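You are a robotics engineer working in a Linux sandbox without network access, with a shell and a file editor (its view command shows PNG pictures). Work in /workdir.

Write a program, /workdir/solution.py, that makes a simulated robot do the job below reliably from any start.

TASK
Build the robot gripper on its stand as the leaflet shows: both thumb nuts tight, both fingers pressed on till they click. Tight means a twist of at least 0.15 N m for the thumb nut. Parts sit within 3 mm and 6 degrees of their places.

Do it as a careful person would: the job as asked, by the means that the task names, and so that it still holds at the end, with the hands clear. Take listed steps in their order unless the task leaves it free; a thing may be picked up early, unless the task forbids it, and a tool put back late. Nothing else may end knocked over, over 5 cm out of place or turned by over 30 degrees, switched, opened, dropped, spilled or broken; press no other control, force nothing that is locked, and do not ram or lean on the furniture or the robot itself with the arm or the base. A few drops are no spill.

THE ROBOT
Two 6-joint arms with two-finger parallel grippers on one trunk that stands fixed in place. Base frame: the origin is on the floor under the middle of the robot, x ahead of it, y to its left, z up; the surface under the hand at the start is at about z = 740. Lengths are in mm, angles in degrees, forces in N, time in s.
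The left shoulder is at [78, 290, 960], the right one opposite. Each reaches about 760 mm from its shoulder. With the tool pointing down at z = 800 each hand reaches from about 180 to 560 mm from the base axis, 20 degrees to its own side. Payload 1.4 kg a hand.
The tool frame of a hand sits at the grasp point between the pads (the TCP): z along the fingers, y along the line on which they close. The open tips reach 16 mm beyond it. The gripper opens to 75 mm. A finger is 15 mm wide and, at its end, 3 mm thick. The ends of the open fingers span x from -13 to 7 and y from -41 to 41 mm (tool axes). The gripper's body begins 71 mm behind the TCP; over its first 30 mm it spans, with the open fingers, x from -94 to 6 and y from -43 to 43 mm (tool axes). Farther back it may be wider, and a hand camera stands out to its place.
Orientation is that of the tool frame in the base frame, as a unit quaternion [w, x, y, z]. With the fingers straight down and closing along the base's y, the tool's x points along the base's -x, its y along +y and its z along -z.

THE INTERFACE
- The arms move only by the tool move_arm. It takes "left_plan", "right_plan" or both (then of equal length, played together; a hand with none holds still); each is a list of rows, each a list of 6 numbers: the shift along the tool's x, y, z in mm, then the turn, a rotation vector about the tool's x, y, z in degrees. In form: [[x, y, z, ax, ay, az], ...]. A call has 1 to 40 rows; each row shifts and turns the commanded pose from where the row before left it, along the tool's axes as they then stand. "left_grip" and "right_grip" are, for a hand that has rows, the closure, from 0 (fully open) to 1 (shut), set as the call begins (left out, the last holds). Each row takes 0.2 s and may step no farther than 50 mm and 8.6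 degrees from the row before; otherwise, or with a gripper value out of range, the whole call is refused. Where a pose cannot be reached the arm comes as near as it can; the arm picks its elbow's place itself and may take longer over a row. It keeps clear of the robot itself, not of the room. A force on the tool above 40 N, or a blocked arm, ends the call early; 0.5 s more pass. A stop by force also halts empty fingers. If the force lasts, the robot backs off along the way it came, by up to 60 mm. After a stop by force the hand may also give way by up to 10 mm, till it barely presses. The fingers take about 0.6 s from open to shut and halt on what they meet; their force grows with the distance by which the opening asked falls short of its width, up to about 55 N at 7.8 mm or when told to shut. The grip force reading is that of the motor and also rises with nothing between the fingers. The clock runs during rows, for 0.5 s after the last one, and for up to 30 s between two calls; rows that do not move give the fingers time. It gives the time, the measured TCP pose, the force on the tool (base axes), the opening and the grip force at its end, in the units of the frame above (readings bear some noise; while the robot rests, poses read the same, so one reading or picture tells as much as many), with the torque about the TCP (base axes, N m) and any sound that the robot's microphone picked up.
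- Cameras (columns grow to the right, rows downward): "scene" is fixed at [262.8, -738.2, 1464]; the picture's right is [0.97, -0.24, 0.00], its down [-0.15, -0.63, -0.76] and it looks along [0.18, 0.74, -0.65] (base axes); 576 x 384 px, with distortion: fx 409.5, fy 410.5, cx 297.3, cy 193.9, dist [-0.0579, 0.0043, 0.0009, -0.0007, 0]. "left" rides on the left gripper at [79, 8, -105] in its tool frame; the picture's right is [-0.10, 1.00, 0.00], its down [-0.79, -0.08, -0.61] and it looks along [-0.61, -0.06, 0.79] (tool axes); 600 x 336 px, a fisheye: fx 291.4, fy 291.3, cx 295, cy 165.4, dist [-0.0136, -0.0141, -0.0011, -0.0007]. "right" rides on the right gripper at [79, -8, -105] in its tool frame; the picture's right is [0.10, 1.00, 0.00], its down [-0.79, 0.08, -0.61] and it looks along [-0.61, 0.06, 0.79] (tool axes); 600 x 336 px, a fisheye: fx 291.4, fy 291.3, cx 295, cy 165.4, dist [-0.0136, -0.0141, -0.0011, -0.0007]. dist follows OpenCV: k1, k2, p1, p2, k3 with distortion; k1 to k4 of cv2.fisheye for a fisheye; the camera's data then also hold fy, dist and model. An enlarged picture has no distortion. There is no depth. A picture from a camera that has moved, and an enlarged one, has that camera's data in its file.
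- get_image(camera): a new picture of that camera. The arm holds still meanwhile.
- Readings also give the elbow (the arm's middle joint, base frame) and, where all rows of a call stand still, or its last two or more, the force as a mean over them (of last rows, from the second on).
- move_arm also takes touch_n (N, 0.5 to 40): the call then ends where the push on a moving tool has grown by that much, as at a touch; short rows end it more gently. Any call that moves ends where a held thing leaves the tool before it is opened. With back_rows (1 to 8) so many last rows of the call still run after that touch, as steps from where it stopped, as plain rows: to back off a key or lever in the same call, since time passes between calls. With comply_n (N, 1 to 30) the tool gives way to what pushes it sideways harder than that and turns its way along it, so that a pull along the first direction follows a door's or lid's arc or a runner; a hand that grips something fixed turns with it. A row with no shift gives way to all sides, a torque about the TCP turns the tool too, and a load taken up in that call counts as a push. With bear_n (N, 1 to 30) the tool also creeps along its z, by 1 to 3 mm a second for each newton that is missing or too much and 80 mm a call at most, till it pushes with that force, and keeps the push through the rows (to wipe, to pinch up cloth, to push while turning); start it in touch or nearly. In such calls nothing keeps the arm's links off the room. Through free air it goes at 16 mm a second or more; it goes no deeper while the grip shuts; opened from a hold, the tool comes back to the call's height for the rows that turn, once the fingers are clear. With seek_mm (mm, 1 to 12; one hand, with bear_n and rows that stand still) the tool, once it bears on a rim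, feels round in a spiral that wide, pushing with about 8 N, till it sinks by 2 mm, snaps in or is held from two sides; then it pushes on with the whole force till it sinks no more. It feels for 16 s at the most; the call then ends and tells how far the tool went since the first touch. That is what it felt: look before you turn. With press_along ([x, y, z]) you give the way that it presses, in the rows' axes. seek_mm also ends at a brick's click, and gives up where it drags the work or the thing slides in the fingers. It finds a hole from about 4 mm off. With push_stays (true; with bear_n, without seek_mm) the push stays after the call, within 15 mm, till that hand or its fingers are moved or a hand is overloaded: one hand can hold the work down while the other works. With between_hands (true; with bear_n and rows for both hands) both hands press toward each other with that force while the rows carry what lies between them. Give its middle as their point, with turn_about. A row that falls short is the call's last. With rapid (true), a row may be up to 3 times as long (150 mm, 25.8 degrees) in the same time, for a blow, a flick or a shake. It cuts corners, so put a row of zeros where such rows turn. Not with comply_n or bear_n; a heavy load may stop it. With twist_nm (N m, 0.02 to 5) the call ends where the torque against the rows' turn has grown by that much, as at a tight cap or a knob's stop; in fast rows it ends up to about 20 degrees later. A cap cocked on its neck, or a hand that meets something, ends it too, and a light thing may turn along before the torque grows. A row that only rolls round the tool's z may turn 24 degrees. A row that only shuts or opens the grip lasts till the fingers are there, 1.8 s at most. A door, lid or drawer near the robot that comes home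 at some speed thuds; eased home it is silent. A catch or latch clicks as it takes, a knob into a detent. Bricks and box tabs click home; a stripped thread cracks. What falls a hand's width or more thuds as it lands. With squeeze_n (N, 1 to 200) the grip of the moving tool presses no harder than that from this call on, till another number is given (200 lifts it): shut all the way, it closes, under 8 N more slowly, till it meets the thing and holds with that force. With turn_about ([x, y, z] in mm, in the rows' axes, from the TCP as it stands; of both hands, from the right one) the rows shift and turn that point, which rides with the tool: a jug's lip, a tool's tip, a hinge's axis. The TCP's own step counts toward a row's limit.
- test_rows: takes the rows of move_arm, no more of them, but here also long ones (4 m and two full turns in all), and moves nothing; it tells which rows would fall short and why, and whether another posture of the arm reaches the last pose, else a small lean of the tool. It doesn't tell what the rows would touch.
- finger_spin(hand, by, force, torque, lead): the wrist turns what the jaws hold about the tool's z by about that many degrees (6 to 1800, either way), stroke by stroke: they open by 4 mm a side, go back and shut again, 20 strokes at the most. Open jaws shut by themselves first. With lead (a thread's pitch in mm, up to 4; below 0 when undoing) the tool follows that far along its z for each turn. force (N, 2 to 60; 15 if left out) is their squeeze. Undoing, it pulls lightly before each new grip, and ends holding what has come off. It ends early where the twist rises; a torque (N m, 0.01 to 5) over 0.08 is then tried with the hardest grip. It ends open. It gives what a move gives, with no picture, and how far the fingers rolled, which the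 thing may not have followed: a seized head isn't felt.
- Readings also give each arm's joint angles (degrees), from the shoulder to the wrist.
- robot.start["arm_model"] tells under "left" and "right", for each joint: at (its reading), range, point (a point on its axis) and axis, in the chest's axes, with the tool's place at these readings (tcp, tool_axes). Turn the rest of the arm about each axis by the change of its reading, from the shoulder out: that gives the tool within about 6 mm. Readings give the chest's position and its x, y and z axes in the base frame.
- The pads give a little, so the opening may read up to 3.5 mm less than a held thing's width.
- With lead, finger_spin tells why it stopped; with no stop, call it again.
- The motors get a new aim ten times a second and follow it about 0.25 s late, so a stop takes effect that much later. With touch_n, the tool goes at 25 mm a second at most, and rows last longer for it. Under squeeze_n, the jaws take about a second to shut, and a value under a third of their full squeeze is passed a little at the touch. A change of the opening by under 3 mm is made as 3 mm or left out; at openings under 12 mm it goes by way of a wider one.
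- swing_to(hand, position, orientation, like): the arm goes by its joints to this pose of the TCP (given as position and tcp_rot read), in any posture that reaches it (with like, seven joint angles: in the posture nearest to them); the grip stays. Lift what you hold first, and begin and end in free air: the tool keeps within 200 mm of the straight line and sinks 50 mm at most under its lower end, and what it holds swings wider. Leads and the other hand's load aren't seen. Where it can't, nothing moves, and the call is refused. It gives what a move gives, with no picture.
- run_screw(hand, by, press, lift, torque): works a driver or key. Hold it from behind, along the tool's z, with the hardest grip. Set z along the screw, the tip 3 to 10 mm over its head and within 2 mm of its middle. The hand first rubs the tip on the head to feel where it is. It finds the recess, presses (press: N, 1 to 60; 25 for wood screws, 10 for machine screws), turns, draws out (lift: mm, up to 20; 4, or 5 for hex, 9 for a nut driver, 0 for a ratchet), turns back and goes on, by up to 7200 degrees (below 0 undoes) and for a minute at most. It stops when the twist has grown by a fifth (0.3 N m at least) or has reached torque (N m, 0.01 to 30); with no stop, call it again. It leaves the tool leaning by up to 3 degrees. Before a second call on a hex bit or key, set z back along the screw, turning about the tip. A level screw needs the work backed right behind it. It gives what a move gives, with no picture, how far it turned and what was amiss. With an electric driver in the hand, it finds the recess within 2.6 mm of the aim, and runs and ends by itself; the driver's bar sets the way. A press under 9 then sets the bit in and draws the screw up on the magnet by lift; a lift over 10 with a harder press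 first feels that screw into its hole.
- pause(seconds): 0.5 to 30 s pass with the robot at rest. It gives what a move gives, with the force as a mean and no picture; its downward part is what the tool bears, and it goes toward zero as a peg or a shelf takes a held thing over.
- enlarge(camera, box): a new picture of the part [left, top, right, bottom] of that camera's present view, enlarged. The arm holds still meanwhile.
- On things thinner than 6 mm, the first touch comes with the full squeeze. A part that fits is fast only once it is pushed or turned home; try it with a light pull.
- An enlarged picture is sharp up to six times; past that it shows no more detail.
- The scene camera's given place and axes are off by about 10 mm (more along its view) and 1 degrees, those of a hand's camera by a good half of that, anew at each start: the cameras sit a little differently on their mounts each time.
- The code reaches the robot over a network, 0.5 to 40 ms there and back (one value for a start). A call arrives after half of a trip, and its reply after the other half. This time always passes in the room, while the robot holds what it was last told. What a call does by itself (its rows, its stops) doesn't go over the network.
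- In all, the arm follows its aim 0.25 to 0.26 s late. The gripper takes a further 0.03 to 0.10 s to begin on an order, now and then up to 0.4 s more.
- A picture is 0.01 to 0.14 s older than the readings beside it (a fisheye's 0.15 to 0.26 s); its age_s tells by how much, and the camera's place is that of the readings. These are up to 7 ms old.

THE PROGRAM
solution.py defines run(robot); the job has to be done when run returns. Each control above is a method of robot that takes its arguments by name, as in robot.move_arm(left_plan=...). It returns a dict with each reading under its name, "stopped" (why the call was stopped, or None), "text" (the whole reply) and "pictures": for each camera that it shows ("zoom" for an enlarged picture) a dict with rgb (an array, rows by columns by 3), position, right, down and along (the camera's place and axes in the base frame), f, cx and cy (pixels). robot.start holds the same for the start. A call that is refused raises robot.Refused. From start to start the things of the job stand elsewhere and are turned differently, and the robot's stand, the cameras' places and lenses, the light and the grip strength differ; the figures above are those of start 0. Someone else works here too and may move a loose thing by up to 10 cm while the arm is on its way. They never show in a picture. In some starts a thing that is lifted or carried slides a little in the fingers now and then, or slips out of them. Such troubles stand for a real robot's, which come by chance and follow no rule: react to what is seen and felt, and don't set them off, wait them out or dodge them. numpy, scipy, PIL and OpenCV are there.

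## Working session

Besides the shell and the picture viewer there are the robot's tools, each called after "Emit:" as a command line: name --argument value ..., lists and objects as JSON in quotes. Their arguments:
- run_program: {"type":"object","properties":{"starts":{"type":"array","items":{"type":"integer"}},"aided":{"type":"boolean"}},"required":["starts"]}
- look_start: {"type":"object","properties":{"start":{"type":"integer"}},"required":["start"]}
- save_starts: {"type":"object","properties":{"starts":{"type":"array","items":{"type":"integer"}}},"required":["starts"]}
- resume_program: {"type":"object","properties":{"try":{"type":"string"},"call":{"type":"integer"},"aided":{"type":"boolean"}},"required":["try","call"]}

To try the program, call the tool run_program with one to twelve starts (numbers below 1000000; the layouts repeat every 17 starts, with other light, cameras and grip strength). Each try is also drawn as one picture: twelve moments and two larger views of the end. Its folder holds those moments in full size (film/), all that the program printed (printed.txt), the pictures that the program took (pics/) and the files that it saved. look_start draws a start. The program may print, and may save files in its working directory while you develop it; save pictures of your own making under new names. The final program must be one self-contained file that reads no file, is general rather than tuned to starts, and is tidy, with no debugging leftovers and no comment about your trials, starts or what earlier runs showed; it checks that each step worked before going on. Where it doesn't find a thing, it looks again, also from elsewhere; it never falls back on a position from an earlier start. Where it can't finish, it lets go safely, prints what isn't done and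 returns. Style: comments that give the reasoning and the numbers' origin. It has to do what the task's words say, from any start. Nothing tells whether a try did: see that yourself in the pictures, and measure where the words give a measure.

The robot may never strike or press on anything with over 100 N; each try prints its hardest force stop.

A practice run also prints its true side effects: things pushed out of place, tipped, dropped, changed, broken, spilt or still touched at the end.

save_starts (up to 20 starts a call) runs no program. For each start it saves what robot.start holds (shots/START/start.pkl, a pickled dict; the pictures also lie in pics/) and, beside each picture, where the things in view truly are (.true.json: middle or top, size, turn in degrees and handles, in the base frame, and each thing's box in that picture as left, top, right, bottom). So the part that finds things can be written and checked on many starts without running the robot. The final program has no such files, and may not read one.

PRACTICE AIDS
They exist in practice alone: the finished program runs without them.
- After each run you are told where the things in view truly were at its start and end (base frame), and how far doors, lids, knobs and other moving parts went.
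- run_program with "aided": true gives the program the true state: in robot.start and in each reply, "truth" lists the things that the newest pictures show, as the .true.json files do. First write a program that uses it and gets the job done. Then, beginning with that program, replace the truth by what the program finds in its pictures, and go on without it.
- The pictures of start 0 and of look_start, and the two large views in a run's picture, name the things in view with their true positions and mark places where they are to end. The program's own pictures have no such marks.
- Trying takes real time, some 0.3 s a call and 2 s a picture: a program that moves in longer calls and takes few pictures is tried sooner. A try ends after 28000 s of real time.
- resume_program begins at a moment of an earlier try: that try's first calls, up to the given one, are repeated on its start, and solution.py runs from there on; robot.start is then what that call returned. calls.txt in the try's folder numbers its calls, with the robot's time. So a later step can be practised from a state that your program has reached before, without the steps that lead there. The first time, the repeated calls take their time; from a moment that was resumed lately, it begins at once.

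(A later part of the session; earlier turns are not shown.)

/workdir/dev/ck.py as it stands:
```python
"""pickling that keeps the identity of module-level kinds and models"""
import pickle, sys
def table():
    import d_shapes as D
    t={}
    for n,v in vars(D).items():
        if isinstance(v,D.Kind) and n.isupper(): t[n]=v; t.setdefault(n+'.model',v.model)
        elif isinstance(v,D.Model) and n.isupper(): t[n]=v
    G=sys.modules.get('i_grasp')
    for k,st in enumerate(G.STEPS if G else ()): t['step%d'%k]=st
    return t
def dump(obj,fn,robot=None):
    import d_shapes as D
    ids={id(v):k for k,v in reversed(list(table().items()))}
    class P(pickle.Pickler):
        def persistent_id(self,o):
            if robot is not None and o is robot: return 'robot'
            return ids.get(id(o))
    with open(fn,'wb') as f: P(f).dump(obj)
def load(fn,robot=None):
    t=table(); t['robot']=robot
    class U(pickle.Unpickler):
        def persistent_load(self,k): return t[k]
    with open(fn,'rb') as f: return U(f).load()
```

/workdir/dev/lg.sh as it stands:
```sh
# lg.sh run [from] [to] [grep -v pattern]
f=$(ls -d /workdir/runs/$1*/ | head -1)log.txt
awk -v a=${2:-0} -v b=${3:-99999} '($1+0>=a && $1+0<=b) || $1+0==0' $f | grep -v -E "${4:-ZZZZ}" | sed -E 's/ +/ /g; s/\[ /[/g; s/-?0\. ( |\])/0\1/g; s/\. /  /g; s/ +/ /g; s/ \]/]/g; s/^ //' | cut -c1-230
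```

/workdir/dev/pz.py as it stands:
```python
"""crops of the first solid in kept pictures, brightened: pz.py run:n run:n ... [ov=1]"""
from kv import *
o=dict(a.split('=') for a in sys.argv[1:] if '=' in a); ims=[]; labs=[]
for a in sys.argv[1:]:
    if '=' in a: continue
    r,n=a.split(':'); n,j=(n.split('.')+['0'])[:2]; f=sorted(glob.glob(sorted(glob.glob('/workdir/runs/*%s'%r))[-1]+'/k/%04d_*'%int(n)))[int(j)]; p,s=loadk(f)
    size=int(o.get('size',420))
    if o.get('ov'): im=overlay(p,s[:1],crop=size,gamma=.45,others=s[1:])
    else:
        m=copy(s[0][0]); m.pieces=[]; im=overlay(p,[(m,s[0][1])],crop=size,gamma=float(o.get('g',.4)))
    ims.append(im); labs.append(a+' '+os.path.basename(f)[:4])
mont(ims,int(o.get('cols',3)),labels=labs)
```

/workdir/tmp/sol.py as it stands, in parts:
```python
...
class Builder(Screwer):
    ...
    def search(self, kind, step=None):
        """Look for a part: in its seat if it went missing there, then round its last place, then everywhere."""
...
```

```bash
cd /workdir; sh dev/lg.sh 045_start112 763 1092 'nudge|observe|resought|gate|watcher|TEXT' | cut -c1-190
```

```text
765 1076.4 locate 0 [126] 0.84 [2.35 0.05 0.03 -0.16 -0.01 1.34]
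767 1078.5 locate 0 [124] 0.80 [0.1 -0.36 -0.13 -0.34 -0.13 0.04]
767 1078.5 at grip [0.46 -1.54 0.49 0.25 -0.07 -0.18]
769 1079.8 locate 0 [115] 0.76 [0.31 -0.12 0.21 -0.25 -0.23 0.01]
769 1079.8 at grip [0.75 -1.03 0.14 0.19 -0.01 -0.15]
770 1083.3 shut 15.30 16.00 10.20
772 1085.1 in hand 0.74 [-0.75 0.34 0.94 -0.37 -3.48 -0.77] 15.30 
772 1085.1 plan finger pad@[354, -372, 753]/0.78 9.26 [[r [340 -340.] 16 17 0.13] [r [340 -340.] 16 20 0.20] [r seat 16 20 1.92]]
774 1088.0 in hand 0.73 [-0.01 0.05 0.02 -0.06 -0.19 -0.04] 15.30 
778 1093.9 plan finger pad@[340, -340, 753]/0.78 2.12 [[r [340 -340.] 16 20 0.20] [r seat 16 20 1.92]]
781 1095.9 locate 0 [129] 0.85 [-1.22 1.75 0.52 -0.73 -0.17 -1.07]
783 1098.0 locate 0 [123] 0.79 [1.14 0.66 -0.06 -0.25 -0.42 0.21]
783 1098.0 at grip [0.97 -1.04 2.17 0.53 0.12 -0.07]
785 1099.3 locate 0 [117] 0.78 [-0.42 -0.94 -0.1 -0.28 -0.34 -0.02]
785 1099.3 at grip [-0.06 1.02 -0.97 -0.24 0.18 -0.39]
786 1103.0 shut 15.30 16.00 9.40
788 1104.7 in hand 0.70 [0.15 0.37 0.26 -0.83 -2.29 -0.51] 15.30 
788 1104.7 plan finger pad@[339, -338, 753]/0.78 3.07 [[r seat 16 18 3.07]]
792 1114.2 in hand 0.70 [-0.09 0.03 0.24 0 -1.29 0.14] 15.30 
814 1131.2 dip to 16.90 [0.12 -0.27 21.99 -0.55 0.48 -0.07] [-6.5 -5.2 0]
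816 1131.2 down [0.02 0.22 21.98 -0.58 0.42 -0.02]
833 1148.2 dip to 16.90 [1.05 -0.8 24.03 -0.69 0.48 0.12] [-3.8 -2.4 1.7]
835 1148.2 down [-1.29 -0.76 23.32 -0.87 0.26 0.32]
863 1173.4 dip to 16.90 [0.22 -0.13 17.39 -1.31 1.19 0.06] [-3.9 -2.8 0]
864 1174.6 sink to 11.40 [0.42 -0.2 12.29 -0.16 0.24 -0.11] [9.7 7.5 2.4]
865 1175.7 sink to 2.00 [0.27 -0.25 6.53 0.28 -0.23 -0.12] [9.7 6.6 2.7]
867 1175.7 down [0.26 0.36 7.13 0.25 -0.74 0.72]
872 1179.6 guesses [0.84 0.46 0.46]
872 1179.6 SEATED finger pad [0.19 0.29 0.63 0.01 -0.99 0.26] 0.84
872 1179.6 checkpoint 14 cpu 140.81
872 1179.6 plan finger pad@[555, -453, 753]/0.75 2.02 [[r [555 -453.] 16 20 0.20] [r seat 16 21 1.82]]
875 1185.5 locate 0 [128] 0.84 [0.21 -0.51 -0.34 -0.04 0.18 3.19]
877 1187.6 locate 0 [124] 0.80 [0.33 -0.38 -0.5 -0.1 -0.22 0.1]
877 1187.6 at grip [1.67 -1.21 1.13 -0.09 0.19 -0.19]
878 1190.9 shut 15.50 16.00 5.80
880 1192.6 in hand 0.78 [-0.93 0.41 0 -0.44 -3.43 -0.43] 15.50 
880 1192.6 plan finger pad@[556, -453, 753]/0.75 2.10 [[r seat 16 18 2.10]]
884 1199.2 in hand 0.74 [-0.07 0.01 0.18 0.03 0.02 0.12] 15.50 
901 1215.0 dip to 16.90 [0.44 -1.09 21.02 -0.26 0.83 0.69] [-4.9 -2.6 -0.2]
903 1215.0 down [0.32 -0.16 21.16 -0.53 1.62 0.94]
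915 1225.7 dip to 16.90 [0.16 1.31 21.72 -0.18 1.47 -0.24] [-4.1 -3 0.3]
917 1225.7 down [0.24 1.21 21.6 -0.06 1.12 0.1]
930 1237.3 dip to 16.90 [0.22 -1.03 22.13 -1.11 2.3 0.08] [-6 -5 -0.6]
932 1237.3 down [0.39 -0.45 21.67 -0.71 1.17 -0.33]
953 1259.4 dip to 16.90 [0.09 -0.81 21.72 -0.4 0.82 0.07] [-4.4 -1.9 0]
955 1259.4 down [-0.1 -0.42 21.92 -0.21 0.56 0.29]
966 1268.9 dip to 16.90 [-0.01 -0.24 21.9 -0.7 1.39 0.94] [-3 -0.7 1.9]
968 1268.9 down [0.44 -0.66 22.09 -1 0.9 0.6]
983 1281.2 dip to 16.90 [-0.5 0.86 21.22 -0.77 2.09 -1.26] [-1.3 -1.4 0.5]
985 1281.2 down [0.92 0.81 21.44 -0.7 2.87 -1.38]
993 1288.1 dip to 16.90 [-1 0.41 20.05 -0.89 1.74 -1.21] [-4.9 -2.2 0.5]
995 1288.1 down [1.24 0.44 20.85 -0.88 3.81 -1.34]
997 1291.2 HALT the finger pad won't go in
997 1291.2 plan finger pad@[465, -66, 926]/0.75 9.95 [[r [340 -340.] 16 18 0.15] [r [340 -340.] 23 20 0.20] [r seat 23 20 2.10]]
999 1295.7 in hand 0.76 [-0.38 0.08 0.64 0.13 0.12 0.04] 15.50 
1003 1301.5 plan finger pad@[340, -340, 753]/0.75 2.80 [[r [340 -340.] 23 20 0.20] [r seat 23 20 2.10]]
1006 1306.1 locate 0 [129] 0.83 [-0.41 2.36 0.22 -0.16 -0.74 -0.84]
1008 1308.2 locate 0 [131] 0.80 [0.61 -0.76 0.34 -0.27 0.07 -0.01]
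1008 1308.2 at grip [0.61 2.25 2.26 -0.49 -0.06 0.34]
1010 1309.5 locate 0 [142] 0.86 [-0.55 -0.16 -0.36 0 0.07 0.14]
1010 1309.5 at grip [-0.45 -0.32 -0.47 0.04 -0.11 -0.58]
1011 1313.0 shut 22.30 23.00 10.70
1013 1314.8 in hand 0.75 [-0.16 0.37 -0.24 -1.04 -3.3 0.3] 22.30 
1013 1314.8 plan finger pad@[338, -340, 753]/0.75 2.31 [[r seat 23 16 2.31]]
1017 1321.5 in hand 0.64 [-0.36 -0.06 0.41 -0.36 -0.96 -1.2] 22.30 
1036 1339.1 dip to 16.90 [-0.23 -0.67 21.65 -0.79 0.65 0] [-3.4 -1.7 1.6]
1038 1339.1 down [-0.51 -0.23 21.88 -0.73 0.75 0.3]
1048 1347.2 dip to 16.90 [-1.7 -0.64 21.7 -1.17 1.5 -0.1] [-2.7 -1.6 1.5]
1050 1347.2 down [-1.52 -0.49 22.26 -1.05 1.35 -0.19]
1059 1354.5 dip to 16.90 [-0.4 -1.34 21.83 -1.3 1.57 -0.9] [-2.5 -0.7 2.2]
1061 1354.5 down [-0.9 -0.28 22.21 -1.15 1.81 -0.42]
1083 1376.6 dip to 16.90 [-1.66 0.22 18.26 -1.78 3.08 1.82] [-3.6 -2 0.7]
1084 1377.7 sink to 11.40 [-1.46 -0.33 12.74 -0.02 0.25 0.2] [8.2 4.9 1.8]
1085 1378.9 sink to 2.00 [-0.94 -0.02 10.58 0.33 -0.37 0.12] [6.9 3.6 4]
1087 1378.9 down [-0.64 0.56 11.06 0.08 0.55 -0.1]
1092 1383.1 guesses [0.83 0.45 0.34 0.24 0.26]
1092 1383.1 SEATED finger pad [-0.08 0.2 0.48 0.67 0.07 -0.18] 0.83
1092 1383.1 checkpoint 15 cpu 165.62
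1092 1383.1 plan mast@[551, 118, 775]/0.81 2.87 [[l [551 118.] 14 40 1.61] [l seat 14 40 1.26]]
```

```bash
cd /workdir; sh dev/lg.sh 045_start112 884 935 'zzz' | cut -c1-260; ls runs/045_start112/k | awk -F_ '$1>=895 && $1<=1090' | tr '\n' ' '
```

```text
884 1199.2 in hand 0.74 [-0.07 0.01 0.18 0.03 0.02 0.12] 15.50 
885 1199.2 observe [fing:109/0.80 fing:232/0.84 thum:95/0.70 deck:26/0.93 pini:47/0.91 cove:304/0.81] [-0.2 0 0.3 -0 0 0 -0 -0.1 -0.1 0.3 0.3 -0.2] [-0.2 -0.7 0.1]
885 1199.2 gate [-6.29 5.59 9.25 0.37 -0.2 0.76]
887 1202.3 gate [-0.06 -2.19 0.26 -0.02 0.14 -0.05]
889 1202.3 observe [fing:121/0.71 fing:257/0.78 thum:109/0.63 pini:55/0.89 cove:231/0.74 fing:58/0.64 fing:192/0.79 thum:42/0.82 cove:57/0.85] [0.8 -0.1 -1.2 -0 0.3 -0.6 0 0.3 -0.1 0.3 -0 0.1] [-0.1 -0.7 0.1]
889 1202.3 gate [-1.71 -1.84 1.27 -0.26 0.12 0.39]
890 1204.0 nudge [0 0.19 0 -0.45 0 0.86] [-0.1 0.02 -0.01 -0.01 -0.02 0.77]
890 1204.0 gate [-1.25 -1.71 1.17 -0 0.12 -0.44]
891 1205.3 nudge [0 0.17 0 -0.34 0 0.96] [-0.1 -0.03 0.06 -0.16 -0 1.16]
891 1205.3 gate [-0.39 -1.05 1.17 0.42 0.01 -1.64]
892 1206.5 nudge [0 0.16 0 -0.21 -0.21 0] [0.17 0.27 -0.06 0.03 0.05 -0.05]
892 1206.5 gate [-1.08 -0.08 0 0.23 0.2 -1.43]
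893 1207.6 nudge [0 0 0 -0.28 0 -0.65] [0.08 -0.02 -0.01 -0.76 -0.02 -0.71]
893 1207.6 gate [1.64 1.69 0 0.43 -0.47 -0.66]
894 1208.8 nudge [0 0 0 0.4 0 -0.76] [-0.08 0.01 0 -0.01 -0.01 -0.75]
894 1208.8 gate [1.98 0.47 0 0.2 -0.47 -0.02]
895 1209.9 nudge [0 0 0 0.42 -0.18 0] [0.02 0.02 -0 0.21 -0.31 -0.02]
895 1209.9 gate [0.49 1.03 0 0.34 -0.11 0.11]
896 1211.0 nudge [0 0 0 0.13 0 -0.73] [-0.11 0.02 -0.03 0.02 0.01 -0.85]
896 1211.0 gate [0.96 -0.56 0 0.06 -0.11 0.81]
897 1212.2 nudge [0 0 0 0.2 -0.09 0.81] [0.06 -0.04 0.06 0.13 -0.32 0.59]
897 1212.2 gate [-0.54 0.95 0 0.43 0.18 0.4]
898 1213.3 nudge [0 0 0 0 0.33 0] [0.12 -0.01 -0 0.03 0.53 0.01]
898 1213.3 gate [-0.25 0.23 0 -0.02 -0.07 0.37]
898 1213.3 gate [-0.25 0.23 0 -0.02 -0.07 0.37]
900 1213.3 observe [fing:124/0.69 fing:261/0.80 thum:110/0.62 pini:59/0.94 cove:216/0.76 fing:58/0.64 fing:196/0.81 thum:39/0.78 cove:59/0.80] [0.1 -0 -0.2 -0.3 0.1 -0.5 0.1 0 0 -0.1 0 0.2] [-0.1 -0.7 0.1]
900 1213.3 gate [-0.11 -0.19 0 0.13 0.12 0.77]
901 1215.0 dip to 16.90 [0.44 -1.09 21.02 -0.26 0.83 0.69] [-4.9 -2.6 -0.2]
903 1215.0 observe [fing:130/0.62 fing:231/0.83 thum:118/0.62 pini:62/0.91 cove:224/0.74 fing:58/0.70 fing:137/0.84 thum:45/0.77 cove:64/0.84] [-0 0.1 0 0.1 0.3 -0.3 -0 0.1 0.2 -0.5 0 0] [-0.1 -0.7 0.1]
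903 1215.0 down [0.32 -0.16 21.16 -0.53 1.62 0.94]
904 1216.7 gate [-0.29 -0.87 0 -0.49 1.74 0.93]
906 1216.7 observe [fing:125/0.61 fing:247/0.84 thum:110/0.64 pini:57/0.92 cove:231/0.76 fing:57/0.74 fing:195/0.81 thum:36/0.81 cove:56/0.84] [0.1 -0 -0.2 -0.2 -0.1 -0.1 -0.1 -0.1 -0.1 0.5 -0 0] [-0.1 -0.7 0.1]
906 1216.7 gate [-1.2 -0.82 0 -0.45 1.24 1.17]
907 1218.3 nudge [0 0 0 -0.29 0 0.17] [0.01 -0.03 0.03 -0.08 0.04 0.37]
907 1218.3 gate [-0.91 -0.38 0 -0.32 1.15 0.82]
908 1219.4 nudge [0 0 0 -0.23 0 -0.11] [0.09 -0.04 0.05 -0.25 -0.01 0.01]
908 1219.4 gate [-0.49 0.8 0 -0.19 0.96 0.9]
909 1220.5 nudge [0 0 0 0 0.28 0] [0.12 0.04 -0.08 0.02 0.3 -0.07]
909 1220.5 gate [-0.35 0.86 0 -0.46 0.8 1.01]
910 1221.7 nudge [0 0 0 0 0.26 -0.05] [0.05 -0 -0 0.01 0.42 -0.03]
910 1221.7 gate [0.09 -0.03 0 -0.83 0.6 0.98]
910 1221.7 gate [0.09 -0.03 0 -0.83 0.6 0.98]
912 1221.7 observe [fing:124/0.62 fing:264/0.83 thum:112/0.60 pini:57/0.94 cove:213/0.75 fing:58/0.70 fing:196/0.81 thum:39/0.84 cove:54/0.86] [-0.1 -0 0.2 -0 -0.2 0.1 -0.1 -0 -0 -0 0.2 0] [-0.1 -0.7 0.2]
912 1221.7 gate [0.95 -1.42 0 -0.59 0.5 0.9]
913 1223.2 nudge [0 0 0 0.13 -0.25 1.06] [-0.11 0.08 -0.12 0.08 -0.08 0.99]
913 1223.2 gate [1.33 -0.97 0 -0.23 0.55 -0.13]
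914 1224.4 nudge [0 0 0 0.14 -0.44 0.05] [-0.01 0.01 -0.11 0.18 -0.45 0.3]
914 1224.4 gate [0.25 0.31 0 0.19 0.85 -0.31]
915 1225.7 dip to 16.90 [0.16 1.31 21.72 -0.18 1.47 -0.24] [-4.1 -3 0.3]
917 1225.7 observe [fing:131/0.63 fing:199/0.85 thum:118/0.62 pini:61/0.98 cove:224/0.78 fing:60/0.63 fing:138/0.86 thum:45/0.79 cove:65/0.80] [0 0 -0.1 -0.1 -0.2 0 -0.2 0.1 0.1 0.1 0 -0.3] [-0.1 -0.7 0.2]
917 1225.7 down [0.24 1.21 21.6 -0.06 1.12 0.1]
918 1227.3 gate [0.04 -0.23 0 -0.06 1.19 -0.08]
920 1227.3 observe [fing:126/0.64 fing:231/0.77 thum:108/0.64 pini:57/0.91 cove:223/0.75 fing:60/0.72 fing:198/0.82 thum:40/0.79 cove:55/0.86] [0.1 -0 -0.1 0.3 0.4 -0.1 0 -0.1 -0.1 -0.1 -0.1 0] [-0.1 -0.7 0.1]
920 1227.3 gate [-0.57 0.76 0.19 -0.44 1.7 0]
921 1228.9 nudge [0 0 0 0 0.28 0] [0.11 -0.07 0.09 -0.05 0.23 -0.12]
921 1228.9 gate [-0.72 0.75 0.36 -0.66 1.56 0.17]
922 1230.0 nudge [0 0 0 0 0.42 0.48] [-0.05 0.02 -0.02 -0.02 0.5 0.18]
922 1230.0 gate [0.46 -0.77 0.35 -1.01 1.29 -0.18]
923 1231.1 nudge [0 0 0 0 -0.26 0.05] [-0.2 0.06 -0.1 0.05 -0.17 0.27]
923 1231.1 gate [1.12 -1.39 0.3 -0.78 1.38 -0.6]
924 1232.3 nudge [0 0 0.06 0 -0.53 0] [0.01 -0.11 0.39 -0.06 -0.67 0]
924 1232.3 gate [-1.06 0.01 0 -0.35 1.91 -0.42]
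925 1233.4 nudge [0 0 0 -0.2 0.17 0] [0.08 0.05 -0.09 -0.19 0.01 -0.01]
925 1233.4 gate [-0.33 1.13 0 -0.24 1.71 -0.33]
926 1234.5 nudge [0 0 0 0 0.23 -0.47] [0.17 -0 0.01 0.01 0.35 -0.51]
926 1234.5 gate [-0.51 0.79 0 -0.7 1.55 0.24]
927 1235.7 nudge [0 0 0 0 0.28 0] [-0.03 0 0.01 0 0.26 0.01]
927 1235.7 gate [0.01 -0.18 0 -0.93 1.43 0.13]
927 1235.7 gate [0.01 -0.18 0 -0.93 1.43 0.13]
929 1235.7 observe [fing:126/0.61 fing:262/0.84 thum:111/0.62 pini:59/0.94 cove:219/0.77 fing:57/0.78 fing:198/0.81 thum:39/0.83 cove:58/0.82] [-0.1 0.1 0 -0.2 0.3 -0.2 0.1 -0 0 -0.1 0 0.2] [-0.1 -0.7 0.2]
929 1235.7 gate [0.21 -0.46 0 -0.79 1.76 0.16]
930 1237.3 dip to 16.90 [0.22 -1.03 22.13 -1.11 2.3 0.08] [-6 -5 -0.6]
932 1237.3 observe [fing:130/0.70 fing:200/0.85 thum:115/0.60 pini:60/0.93 cove:226/0.77 fing:57/0.55 fing:167/0.83 thum:45/0.76 cove:65/0.79] [-0.3 -0.1 0.3 -0.2 -0.9 0.7 -0.2 0 0.1 0.1 0.1 -0.2] [-0.1 -0.7 0.2]
932 1237.3 down [0.39 -0.45 21.67 -0.71 1.17 -0.33]
935 1244.5 watcher True 2972 200 363.03 0.00 -0.19
935 1244.5 gate [0.51 -1.65 7.29 -0.65 1.26 -0.43]
0900_268_observe_finger_pad.pkl 0900_269_observe_finger_pad.pkl 0903_270_observe_finger_pad.pkl 0903_271_observe_finger_pad.pkl 0906_272_observe_finger_pad.pkl 0906_273_observe_finger_pad.pkl 0912_274_observe_finger_pad.pkl 0912_275_observe_finger_pad.pkl 0917_276_observe_finger_pad.pkl 0917_277_observe_finger_pad.pkl 0920_278_observe_finger_pad.pkl 0920_279_observe_finger_pad.pkl 0929_280_observe_finger_pad.pkl 0929_281_observe_finger_pad.pkl 0932_282_observe_finger_pad.pkl 0932_283_observe_finger_pad.pkl 0939_284_observe_finger_pad.pkl 0939_285_observe_finger_pad.pkl 0947_286_observe_finger_pad.pkl 0947_287_observe_finger_pad.pkl 0952_288_observe_finger_pad.pkl 0952_289_observe_finger_pad.pkl 0955_290_observe_finger_pad.pkl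 0955_291_observe_finger_pad.pkl 0958_292_observe_finger_pad.pkl 0958_293_observe_finger_pad.pkl 0963_294_observe_finger_pad.pkl 0963_295_observe_finger_pad.pkl 0968_296_observe_finger_pad.pkl 0968_297_observe_finger_pad.pkl 0971_298_observe_finger_pad.pkl 0971_299_observe_finger_pad.pkl 0975_300_observe_finger_pad.pkl 0975_301_observe_finger_pad.pkl 0982_302_observe_finger_pad.pkl 0982_303_observe_finger_pad.pkl 0985_304_observe_finger_pad.pkl 0985_305_observe_finger_pad.pkl 0988_306_observe_finger_pad.pkl 0988_307_observe_finger_pad.pkl 0992_308_observe_finger_pad.pkl 0992_309_observe_finger_pad.pkl 0995_310_observe_finger_pad.pkl 0995_311_observe_finger_pad.pkl 0999_312_hand_finger_pad.pkl 1006_313_locate_finger_pad.pkl 1008_314_locate_finger_pad.pkl 1010_315_locate_finger_pad.pkl 1013_316_hand_finger_pad.pkl 1017_317_hand_finger_pad.pkl 1018_318_observe_finger_pad.pkl 1022_319_observe_finger_pad.pkl 1022_320_observe_finger_pad.pkl 1034_321_observe_finger_pad.pkl 1034_322_observe_finger_pad.pkl 1038_323_observe_finger_pad.pkl 1038_324_observe_finger_pad.pkl 1041_325_observe_finger_pad.pkl 1041_326_observe_finger_pad.pkl 1046_327_observe_finger_pad.pkl 1046_328_observe_finger_pad.pkl 1050_329_observe_finger_pad.pkl 1050_330_observe_finger_pad.pkl 1053_331_observe_finger_pad.pkl 1053_332_observe_finger_pad.pkl 1058_333_observe_finger_pad.pkl 1058_334_observe_finger_pad.pkl 1061_335_observe_finger_pad.pkl 1061_336_observe_finger_pad.pkl 1066_337_observe_finger_pad.pkl 1066_338_observe_finger_pad.pkl 1071_339_observe_finger_pad.pkl 1071_340_observe_finger_pad.pkl 1077_341_observe_finger_pad.pkl 1077_342_observe_finger_pad.pkl 1082_343_observe_finger_pad.pkl 1082_344_observe_finger_pad.pkl 1087_345_observe_finger_pad.pkl 1087_346_observe_finger_pad.pkl 
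```

```bash
cd /workdir; python dev/kv.py 045_start112 903 932 955 968 cols=4 size=400 raw=1; cp tmp/m.png tmp/m1.png;  python dev/kv.py 045_start112 903 932 955 968 cols=4 size=400
```

```text
8
8
```

View /workdir/tmp/m1.png

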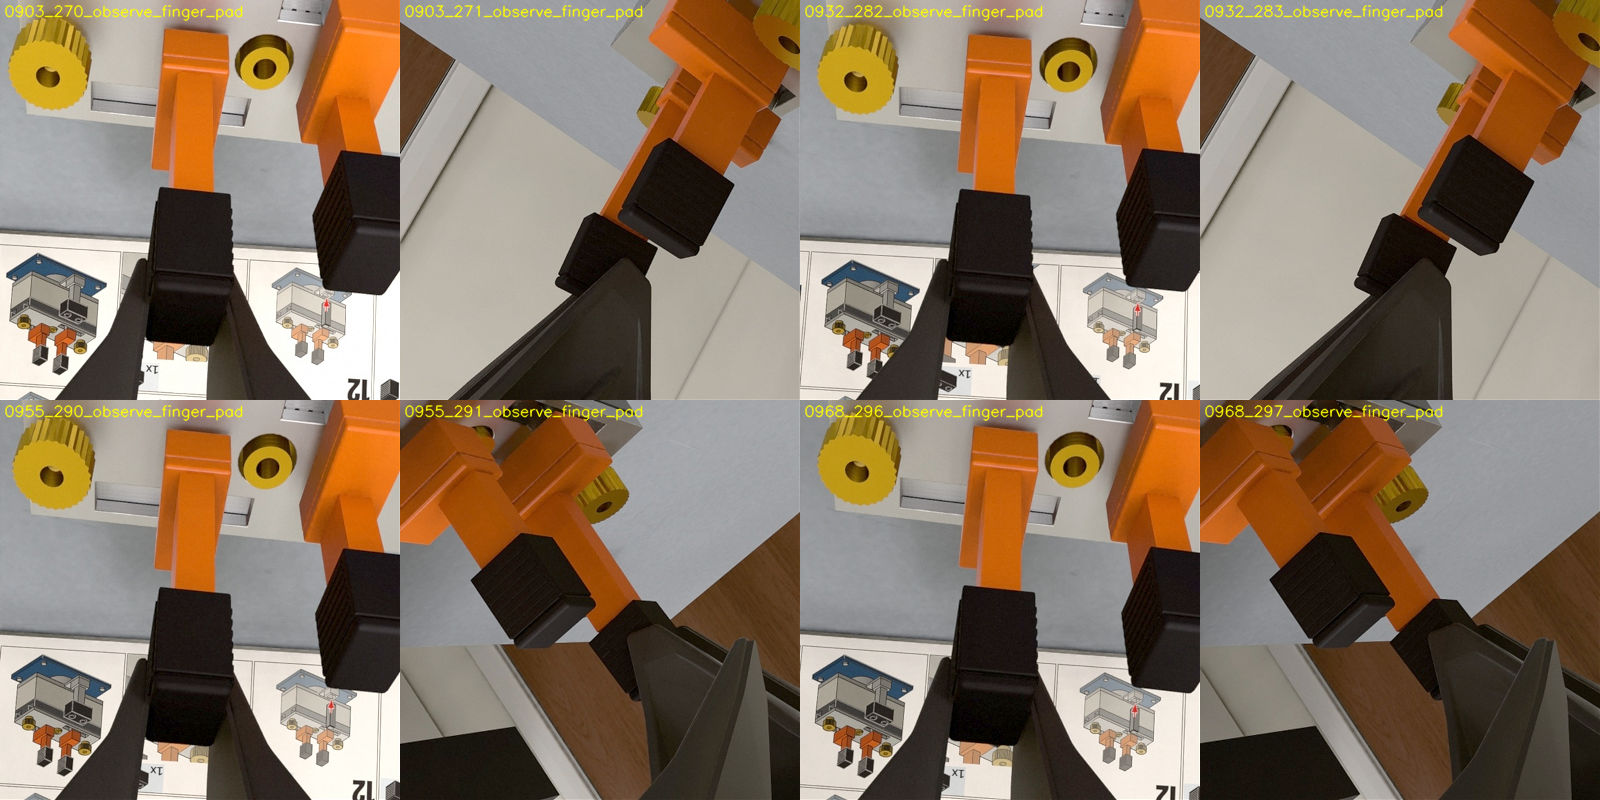

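```bash
cd /workdir/dev; cat > padtries.py <<'EOF'
import sys,re,glob,numpy as np
num=lambda s:[float(x) for x in re.findall(r'-?\d+\.?\d*(?:e-?\d+)?',s)]
for run in sorted(sum([glob.glob('/workdir/runs/%s*'%a) for a in sys.argv[1:]],[])):
    txt=open(run+'/log.txt').read(); txt=re.sub(r'\n(?! *\d+ +[\d.]+ )',' ',txt); cur=None; gate=dip=None; print('==',run)
    for l in txt.split('\n'):
        w=l.split()
        if len(w)<3: continue
        if w[2]=='plan':
            cur='finger pad' in l
            if cur and re.search(r'\[\[\w seat',l): print('  ',l[l.index('[['):])
        if not cur: continue
        if w[2]=='gate': gate=num(l[l.index('['):])
        if w[2]=='dip': dip=num(l[l.index('['):])
        if w[2]=='shut': print('   shut',w[3:])
        if w[2]=='down':
            d=num(l[l.index('['):]); f=lambda v:'%5.2f %5.2f z%5.1f | %5.1f %5.1f %5.1f'%(-v[1],v[0],v[2],-v[4],v[3],v[5])
            print(w[0],'OK ' if d[2]<19 else '-- ','gate',f(gate),'  dip',f(dip),'  down',f(d))
EOF
python padtries.py 045
```

```text
== /workdir/runs/045_start104
   shut ['22.30', '23.00', '7.90']
   [[l seat 23 21 2.58]]
   shut ['15.40', '16.00', '10.50']
   [[l seat 16 15 2.71]]
837 OK  gate -0.47 -0.56 z  0.1 |   0.2  -0.7   0.3   dip -0.17  0.53 z 15.4 |  -1.1  -0.2   0.3   down  0.07  1.03 z  5.6 |   0.1   0.3  -0.6
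   shut ['15.10', '16.00', '10.50']
   [[r seat 16 37 3.06]]
882 --  gate -0.56 -0.37 z  0.0 |  -0.8  -0.2  -0.9   dip -1.65 -1.41 z 21.6 |  -1.1  -0.7  -0.8   down -0.53 -0.20 z 21.8 |  -1.0  -0.8  -0.9
903 --  gate -0.48 -0.50 z  0.0 |  -1.1  -1.2  -1.3   dip  0.98  0.68 z 22.1 |  -1.4  -1.7  -1.4   down  1.28  1.13 z 21.9 |  -1.2  -1.8  -1.6
915 --  gate -0.30  0.13 z  0.0 |  -1.4  -1.2  -1.3   dip -0.06 -0.01 z 21.3 |  -1.9  -1.8  -1.4   down -0.34 -0.30 z 21.5 |  -2.1  -1.6  -1.4
940 --  gate  0.32  0.45 z  1.0 |  -2.2  -2.1  -2.2   dip  1.00  0.60 z 20.9 |  -2.9  -2.7  -2.3   down  0.31  0.06 z 20.9 |  -3.1  -2.6  -2.8
966 --  gate -0.17  0.10 z  0.1 |   0.3  -0.3   0.4   dip -0.97 -2.26 z 21.8 |   0.1  -0.7   0.5   down -0.34 -1.80 z 21.7 |  -0.3  -0.6   0.4
985 --  gate  0.52  0.46 z  0.1 |   0.2  -0.1  -0.6   dip  0.18 -1.49 z 21.1 |  -0.3  -0.6  -0.5   down  0.02 -1.67 z 21.3 |  -0.6  -0.6  -0.6
1002 --  gate  0.35  0.43 z  0.1 |  -0.1  -0.6  -0.9   dip -0.02 -1.64 z 22.3 |  -0.4  -0.9  -0.8   down -0.09 -1.60 z 22.6 |  -0.4  -0.8  -1.1
   shut ['15.10', '16.00', '10.80']
   [[l seat 16 34 2.56]]
1048 --  gate -0.38  0.14 z  0.1 |   0.6   0.4   1.1   dip  0.32 -1.91 z 21.2 |   0.1   0.8   0.9   down  0.66 -1.73 z 21.8 |   0.1   0.6   0.8
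1061 --  gate  0.35 -0.16 z  0.1 |   0.7   0.6   0.6   dip  0.75 -1.72 z 21.0 |   0.1   1.2   0.5   down  0.20 -1.67 z 21.4 |  -0.1   0.9   0.7
1072 --  gate  0.29  0.13 z  0.1 |   0.2   1.0   0.0   dip  0.20 -1.34 z 20.6 |  -0.3   1.6   0.0   down -0.07 -1.16 z 21.1 |  -0.1   1.6   0.1
1087 OK  gate -0.10  0.13 z  1.0 |   0.1   1.1  -0.8   dip  0.26 -2.40 z 18.9 |  -0.8   1.8  -0.8   down -0.04  0.29 z  1.7 |   0.6  -0.2   0.1
== /workdir/runs/045_start105
   shut ['22.60', '23.00', '5.10']
   [[r seat 23 31 2.29]]
965 --  gate  0.20  0.31 z  0.0 |  -0.1  -2.4   0.1   dip -1.34 -0.01 z 20.5 |  -0.6  -2.7   0.3   down -0.53 -0.14 z 20.9 |  -0.1  -2.6   0.2
996 OK  gate -0.01  0.11 z  0.0 |   0.4  -2.9   1.0   dip -0.07 -0.31 z 16.5 |  -0.4  -3.4   1.0   down -0.70 -0.10 z  0.1 |  -0.2  -0.3  -0.5
   shut ['15.50', '16.00', '8.50']
   [[r seat 16 20 2.28]]
1026 --  gate  0.10 -0.16 z  0.7 |  -0.2   0.4   0.7   dip -0.80 -0.61 z 21.7 |  -1.0  -0.1   0.8   down  0.21  0.03 z 21.8 |  -0.8   0.1   0.8
1042 --  gate -0.37  0.07 z  0.0 |  -1.1   0.5   0.4   dip -1.00 -1.26 z 20.0 |  -2.0   0.0   0.5   down -0.35  1.43 z 21.2 |  -4.6   0.2   0.8
1063 --  gate -0.20 -0.46 z  0.0 |  -0.6  -0.9  -1.0   dip  0.35 -1.79 z 21.2 |  -1.1  -1.2  -1.1   down -0.55 -1.48 z 21.9 |  -2.0  -1.1  -1.0
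1089 --  gate  0.10  0.12 z  0.7 |  -1.8  -1.2  -2.0   dip  0.56 -1.55 z 22.5 |  -2.4  -1.6  -2.0   down  0.31 -1.41 z 23.0 |  -2.5  -1.8  -2.1
1112 --  gate  0.21 -0.31 z  0.1 |  -1.7  -1.5  -1.4   dip -0.11 -2.10 z 21.9 |  -2.3  -1.8  -1.4   down  0.37 -1.38 z 22.4 |  -2.5  -2.4  -1.4
1133 --  gate  0.10  0.18 z  0.1 |  -2.0  -2.0  -1.1   dip -0.16 -1.78 z 21.1 |  -2.5  -2.4  -1.1   down -0.20 -1.13 z 22.2 |  -2.7  -2.5  -1.3
1162 --  gate -0.97 -0.52 z  0.1 |  -2.2  -2.5  -1.6   dip  0.13 -1.96 z 22.2 |  -2.6  -3.1  -1.6   down -0.35 -1.83 z 22.7 |  -2.9  -3.0  -1.7
   shut ['22.30', '23.00', '9.60']
   [[r seat 23 19 2.09]]
1204 --  gate  0.50  0.28 z  0.1 |  -0.1  -0.8  -0.3   dip -0.60 -2.07 z 20.6 |  -0.8  -1.2  -0.1   down  0.24 -1.14 z 21.4 |  -1.0  -0.2  -0.1
1216 OK  gate -0.28 -0.07 z  0.1 |  -1.3   0.0   0.1   dip -0.65 -1.26 z 18.2 |  -2.0  -0.4   0.1   down  0.20 -0.33 z  2.7 |  -0.3  -0.9  -0.2
== /workdir/runs/045_start108
   shut ['15.40', '16.00', '8.30']
   [[r seat 16 50 5.41]]
   shut ['15.40', '16.00', '7.10']
   [[l seat 16 23 1.99]]
840 --  gate -0.12 -0.35 z  0.1 |  -0.3   0.5   0.5   dip  0.58  1.75 z 20.9 |  -0.7   0.7   0.5   down  0.06  1.91 z 22.0 |  -0.5   0.6   0.5
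854 --  gate  0.10  0.43 z  0.1 |  -0.5   0.5   0.5   dip  0.02  2.50 z 20.9 |  -0.9   0.6   0.6   down  0.20  1.98 z 22.0 |  -0.4   0.6   0.3
875 --  gate  0.00  0.53 z  0.1 |  -0.6   0.6   0.6   dip  0.45  1.80 z 21.3 |  -1.0   0.8   0.5   down -0.05  1.71 z 22.2 |  -0.5   0.8   0.6
895 --  gate  0.16 -0.02 z  0.1 |  -0.6   0.3  -0.3   dip -0.15  2.07 z 21.1 |  -1.0   0.4  -0.2   down -0.22  2.17 z 21.9 |  -0.9   0.4  -0.6
908 --  gate  0.36 -0.08 z  0.1 |  -1.1  -0.2   0.3   dip  0.54  1.40 z 21.7 |  -1.7   0.0   0.3   down  0.95  1.09 z 22.9 |  -1.4   0.3   0.7
928 --  gate  0.52 -0.12 z  0.8 |  -1.4   0.7  -0.6   dip  0.21  1.71 z 21.3 |  -2.2   0.9  -0.6   down -0.73  2.20 z 21.8 |  -1.9   1.2  -0.1
953 --  gate  0.54 -0.02 z  1.2 |  -2.0   0.8   0.4   dip  1.58  0.74 z 21.5 |  -2.8   1.2   0.4   down  0.28  1.75 z 22.2 |  -2.5   0.9   0.4
   [[l seat 16 22 10.93]]
971 --  gate -0.12 -0.08 z -1.1 |  -0.2   0.2   0.8   dip -0.48  2.40 z 20.7 |  -0.4   0.2   0.9   down  0.04  2.33 z 21.6 |  -0.3   0.2   0.6
986 --  gate -0.14 -0.38 z  0.1 |  -0.6   0.2   0.9   dip -0.07  1.40 z 21.8 |  -0.9   0.3   0.8   down  0.52  1.26 z 22.8 |  -0.7   0.2   0.5
1004 --  gate  0.05 -0.08 z  0.1 |  -0.9   0.4  -0.0   dip  0.55  2.26 z 20.4 |  -1.1   0.5  -0.0   down  0.34  2.43 z 21.6 |  -1.0   0.2  -1.0
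1027 --  gate -0.03  0.05 z  0.1 |  -1.7   0.3   0.4   dip  0.32  1.97 z 21.0 |  -2.3   0.5   0.4   down  0.07  2.01 z 22.0 |  -2.2   0.6   0.3
1057 OK  gate -0.45  0.61 z  0.1 |  -2.1   0.7  -0.1   dip -1.22  3.05 z 17.3 |  -3.1   1.0   0.1   down  0.15  1.05 z  6.7 |   0.7  -0.1   0.0
   shut ['15.40', '16.00', '10.40']
   shut ['15.40', '16.00', '10.40']
   [[l seat 16 19 1.73]]
1115 --  gate -0.41 -0.22 z  0.0 |  -0.6   0.2   0.1   dip -0.21 -0.42 z 20.4 |  -1.2   0.4   0.1   down  0.66 -1.43 z 22.2 |  -0.9  -0.0   0.1
1129 OK  gate -0.27  0.18 z  0.0 |  -0.3   0.1  -0.1   dip -1.23 -0.20 z 19.8 |  -1.1   0.3  -0.1   down  0.44  0.19 z  8.2 |  -0.4  -0.3   0.1
== /workdir/runs/045_start111
   shut ['15.40', '16.00', '11.70']
   [[r seat 16 39 2.86]]
896 OK  gate -0.22  0.06 z  0.0 |  -0.7  -0.0  -0.5   dip  0.26 -0.10 z 17.0 |  -1.4  -0.8  -0.5   down  0.07 -0.13 z  2.2 |   0.2  -0.5  -0.8
   shut ['22.10', '23.00', '9.90']
   shut ['15.40', '16.00', '10.00']
   [[l seat 16 29 2.24]]
945 OK  gate -0.14  0.06 z  0.0 |   0.3   0.5  -0.1   dip -0.14 -0.34 z 17.6 |  -0.6   1.1  -0.2   down -0.12  0.18 z  3.2 |  -0.2  -0.2   0.8
== /workdir/runs/045_start112
   shut ['15.30', '16.00', '10.20']
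   shut ['15.30', '16.00', '9.40']
   [[r seat 16 18 3.07]]
816 --  gate -0.35 -0.05 z  1.0 |   0.2  -0.0  -0.0   dip  0.27  0.12 z 22.0 |  -0.5  -0.6  -0.1   down -0.22  0.02 z 22.0 |  -0.4  -0.6  -0.0
835 --  gate  0.18 -0.40 z  0.0 |  -0.3  -0.6   0.3   dip  0.80  1.05 z 24.0 |  -0.5  -0.7   0.1   down  0.76 -1.29 z 23.3 |  -0.3  -0.9   0.3
867 OK  gate  0.10  0.43 z  0.5 |  -0.1  -0.6   0.1   dip  0.13  0.22 z 17.4 |  -1.2  -1.3   0.1   down -0.36  0.26 z  7.1 |   0.7   0.2   0.7
   shut ['15.50', '16.00', '5.80']
   [[r seat 16 18 2.10]]
903 --  gate  0.19 -0.11 z  0.0 |  -0.1   0.1   0.8   dip  1.09  0.44 z 21.0 |  -0.8  -0.3   0.7   down  0.16  0.32 z 21.2 |  -1.6  -0.5   0.9
917 --  gate -0.31  0.25 z  0.0 |  -0.8   0.2  -0.3   dip -1.31  0.16 z 21.7 |  -1.5  -0.2  -0.2   down -1.21  0.24 z 21.6 |  -1.1  -0.1   0.1
932 --  gate  0.46  0.21 z  0.0 |  -1.8  -0.8   0.2   dip  1.03  0.22 z 22.1 |  -2.3  -1.1   0.1   down  0.45  0.39 z 21.7 |  -1.2  -0.7  -0.3
955 --  gate  0.54  0.13 z  0.0 |  -0.1   0.0   0.2   dip  0.81  0.09 z 21.7 |  -0.8  -0.4   0.1   down  0.42 -0.10 z 21.9 |  -0.6  -0.2   0.3
968 --  gate  0.32  0.02 z  0.0 |  -0.8  -0.3   0.9   dip  0.24 -0.01 z 21.9 |  -1.4  -0.7   0.9   down  0.66  0.44 z 22.1 |  -0.9  -1.0   0.6
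985 --  gate -0.31  0.03 z  0.0 |  -1.4  -0.4  -1.4   dip -0.86 -0.50 z 21.2 |  -2.1  -0.8  -1.3   down -0.81  0.92 z 21.4 |  -2.9  -0.7  -1.4
995 --  gate  0.04 -0.24 z  0.0 |  -1.1  -0.6  -1.2   dip -0.41 -1.00 z 20.1 |  -1.7  -0.9  -1.2   down -0.44  1.24 z 20.9 |  -3.8  -0.9  -1.3
   shut ['22.30', '23.00', '10.70']
   [[r seat 23 16 2.31]]
1038 --  gate  0.22  0.21 z  0.7 |   0.1  -0.5   0.1   dip  0.67 -0.23 z 21.6 |  -0.7  -0.8   0.0   down  0.23 -0.51 z 21.9 |  -0.8  -0.7   0.3
1050 --  gate  0.43  0.00 z  0.0 |  -0.9  -0.9  -0.1   dip  0.64 -1.70 z 21.7 |  -1.5  -1.2  -0.1   down  0.49 -1.52 z 22.3 |  -1.4  -1.1  -0.2
1061 --  gate  0.40  0.14 z  0.0 |  -0.9  -0.9  -0.8   dip  1.34 -0.40 z 21.8 |  -1.6  -1.3  -0.9   down  0.28 -0.90 z 22.2 |  -1.8  -1.1  -0.4
1087 OK  gate -0.51 -0.19 z  0.0 |  -2.0  -1.2   1.8   dip -0.22 -1.66 z 18.3 |  -3.1  -1.8   1.8   down -0.56 -0.64 z 11.1 |  -0.6   0.1  -0.1
```

```bash
cd /workdir/dev; cat > shuts.py <<'EOF'
import sys,re,glob,pickle
for run in sorted(sum([glob.glob('/workdir/runs/%s*'%a) for a in sys.argv[1:]],[])):
    txt=open(run+'/log.txt').read(); txt=re.sub(r'\n(?! *\d+ +[\d.]+ )',' ',txt); out=[]; cur=''
    for l in txt.split('\n'):
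        w=l.split()
        if len(w)<3: continue
        if w[2]=='plan': cur=l[l.index('plan')+5:l.index('@')][:10]+' '+l[l.index('[[')+2]
        if w[2]=='FINAL': cur='ONFINGER'
        if w[2]=='shut': out.append('%s %s/%s@%s'%(cur,w[3][:-1],w[4][:-3],w[5][:-1]))
    print(run[-12:],'; '.join(o for o in out if o.startswith(('finger','ON','camera','capac','mast'))))
EOF
python shuts.py 045 044 042; python pz.py 106:1073 106:1075 cols=2 size=700 g=.3
```

```text
042_start103 capacitor r 14.9/16@31.8; finger r 14.9/16@34.8; finger r 35.6/36@31.6; finger l 14.9/16@31.5; finger r 15.2/16@32.0; finger pad r 14.9/16@32.0; finger pad r 21.7/23@31.8; finger pad r 21.7/23@31.6; finger pad r 14.6/16@31.9; mast l 13.3/14@31.1; camera r 23.6/24@31.6
042_start106 capacitor l 14.8/16@34.9; capacitor r 14.8/16@31.4; finger r 15.0/16@35.5; finger r 15.0/16@34.9; finger r 15.0/16@30.9; finger r 15.0/16@34.8; finger r 8.2/9@39.0; finger pad l 21.5/23@31.3; finger pad l 21.5/23@36.5; finger pad r 14.8/16@35.2; finger pad r 14.8/16@34.1
042_start107 capacitor l 14.7/16@31.6
042_start110 capacitor r 14.7/16@32.9; finger l 15.0/16@31.2; finger r 15.3/16@33.2; finger r 15.0/16@32.6; finger pad r 21.6/23@32.4; finger pad r 21.3/23@31.9; finger pad r 14.7/16@31.7; mast r 13.2/14@33.1; camera r 23.7/24@31.4
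044_start102 capacitor r 14.8/16@33.6; finger pad r 14.8/16@31.8; finger pad r 14.8/16@32.3; finger pad r 14.8/16@32.2; finger pad r 14.8/16@30.3; finger pad r 14.8/16@33.6; finger pad r 14.8/16@33.0; finger pad r 14.8/16@32.1; finger pad r 14.8/16@34.1; finger pad r 14.5/16@31.5; finger pad r 14.8/16@32.2; finger pad r 14.8/16@33.7; finger pad r 14.8/16@33.8; finger pad r 14.8/16@33.1; finger pad r 14.8/16@32.8; finger pad r 14.8/16@31.8; finger pad r 14.5/16@33.4; finger pad r 14.8/16@32.1; finger pad r 14.8/16@32.2; finger pad r 14.8/16@32.2; finger pad r 14.8/16@29.5; finger pad r 14.8/16@32.7; finger pad r 14.8/16@32.7
044_start109 capacitor r 14.6/16@31.8
044_start113 capacitor r 14.8/16@32.8; finger r 15.1/16@30.2; finger r 15.1/16@31.1; finger r 35.6/36@31.8; finger r 15.1/16@33.1; finger l 15.1/16@32.1; finger pad r 14.4/16@30.8
044_start115 finger r 39.1/36@32.5; finger r 38.8/36@32.7; finger r 39.1/36@33.3; finger r 38.8/36@33.1; finger r 39.1/36@32.8; finger r 39.1/36@32.7; finger r 39.4/36@31.2; finger r 38.8/36@32.7; finger r 39.1/36@31.4; finger r 38.8/36@33.2; finger r 39.1/36@32.4; finger r 35.6/36@32.8; capacitor r 14.6/16@33.1; finger r 14.9/16@33.3; finger r 15.2/16@32.8; finger r 15.2/16@32.3; finger r 14.9/16@32.5; finger r 8.4/9@36.3; finger pad r 14.9/16@33.8; finger pad r 14.9/16@29.9; finger pad l 21.7/23@35.1; finger pad l 21.7/23@33.1; finger pad l 21.7/23@33.8; finger pad l 21.7/23@33.5; finger pad l 14.6/16@32.7; finger pad r 14.6/16@32.2; finger pad l 14.6/16@33.5
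044_start117 finger r 15.1/16@35.6; capacitor l 14.8/16@33.4; capacitor r 14.8/16@34.3; finger r 15.0/16@31.4
045_start104 capacitor l 14.8/16@30.7; finger l 15.3/16@32.8; finger l 35.7/36@30.3; finger r 15.3/16@33.0; finger l 15.0/16@30.9; finger pad l 22.3/23@7.9; finger pad l 15.4/16@10.5; finger pad r 15.1/16@10.5; finger pad l 15.1/16@10.8; mast l 13.3/14@33.4; camera l 23.4/24@29.8; ONFINGER 22.6/23@6.9; ONFINGER 19.2/23@6.1; ONFINGER 13.5/23@7.0; ONFINGER 22.9/23@11.8; ONFINGER 22.6/23@13.0; ONFINGER 22.6/23@7.7; ONFINGER 22.8/23@7.9; ONFINGER 22.8/23@10.3; ONFINGER 22.9/23@10.3
045_start105 finger r 15.2/16@32.4; capacitor r 14.9/16@31.5; finger r 35.6/36@29.7; finger r 15.2/16@31.5; finger r 15.2/16@32.8; finger r 8.1/9@34.3; finger pad r 22.6/23@5.1; finger pad r 15.5/16@8.5; finger pad r 22.3/23@9.6; mast l 13.3/14@31.1; camera l 41.5/42@29.1; ONFINGER 22.6/23@12.5; ONFINGER 22.6/23@9.8; ONFINGER 22.3/23@7.6; ONFINGER 23.2/23@8.1; ONFINGER 22.6/23@10.2; ONFINGER 22.9/23@10.0
045_start108 capacitor l 14.8/16@30.7; finger r 14.8/16@34.6; finger l 15.1/16@34.7; finger r 35.7/36@35.0; finger r 14.8/16@34.9; finger l 8.1/9@37.8; finger pad r 15.4/16@8.3; finger pad l 15.4/16@7.1; finger pad r 15.4/16@10.4; finger pad l 15.4/16@10.4; mast l 13.3/14@33.8; camera r 23.5/24@33.2; camera l 41.5/42@34.2; ONFINGER 15.7/23@6.4; ONFINGER 21.2/23@6.8; ONFINGER 15.9/23@5.7; ONFINGER 16.5/23@6.1; ONFINGER 11.0/23@6.3; ONFINGER 22.6/23@11.6; ONFINGER 22.9/23@13.4; ONFINGER 22.9/23@10.5; ONFINGER 22.9/23@10.8; ONFINGER 22.6/23@11.1
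045_start111 finger r 14.9/16@31.5; capacitor l 14.9/16@31.4; finger r 15.1/16@31.1; finger r 15.1/16@33.5; finger l 15.1/16@32.9; finger pad r 15.4/16@11.7; finger pad r 22.1/23@9.9; finger pad l 15.4/16@10.0; mast l 13.2/14@31.8; camera r 41.3/42@30.6; ONFINGER 22.8/23@11.0; ONFINGER 22.8/23@10.4; ONFINGER 14.4/23@5.4; ONFINGER 22.8/23@9.6; ONFINGER 12.5/23@6.1; ONFINGER 22.8/23@10.4; ONFINGER 22.8/23@10.5; ONFINGER 22.8/23@10.3; ONFINGER 22.8/23@10.6
045_start112 capacitor r 14.7/16@30.1; finger r 14.9/16@29.9; finger r 15.1/16@31.6; finger r 15.1/16@32.8; finger pad r 15.3/16@10.2; finger pad r 15.3/16@9.4; finger pad r 15.5/16@5.8; finger pad r 22.3/23@10.7; mast l 13.2/14@30.1; camera r 23.5/24@30.3; ONFINGER 22.7/23@11.0; ONFINGER 22.7/23@11.5; ONFINGER 22.9/23@9.4; ONFINGER 22.9/23@8.6; ONFINGER 22.9/23@9.0
```

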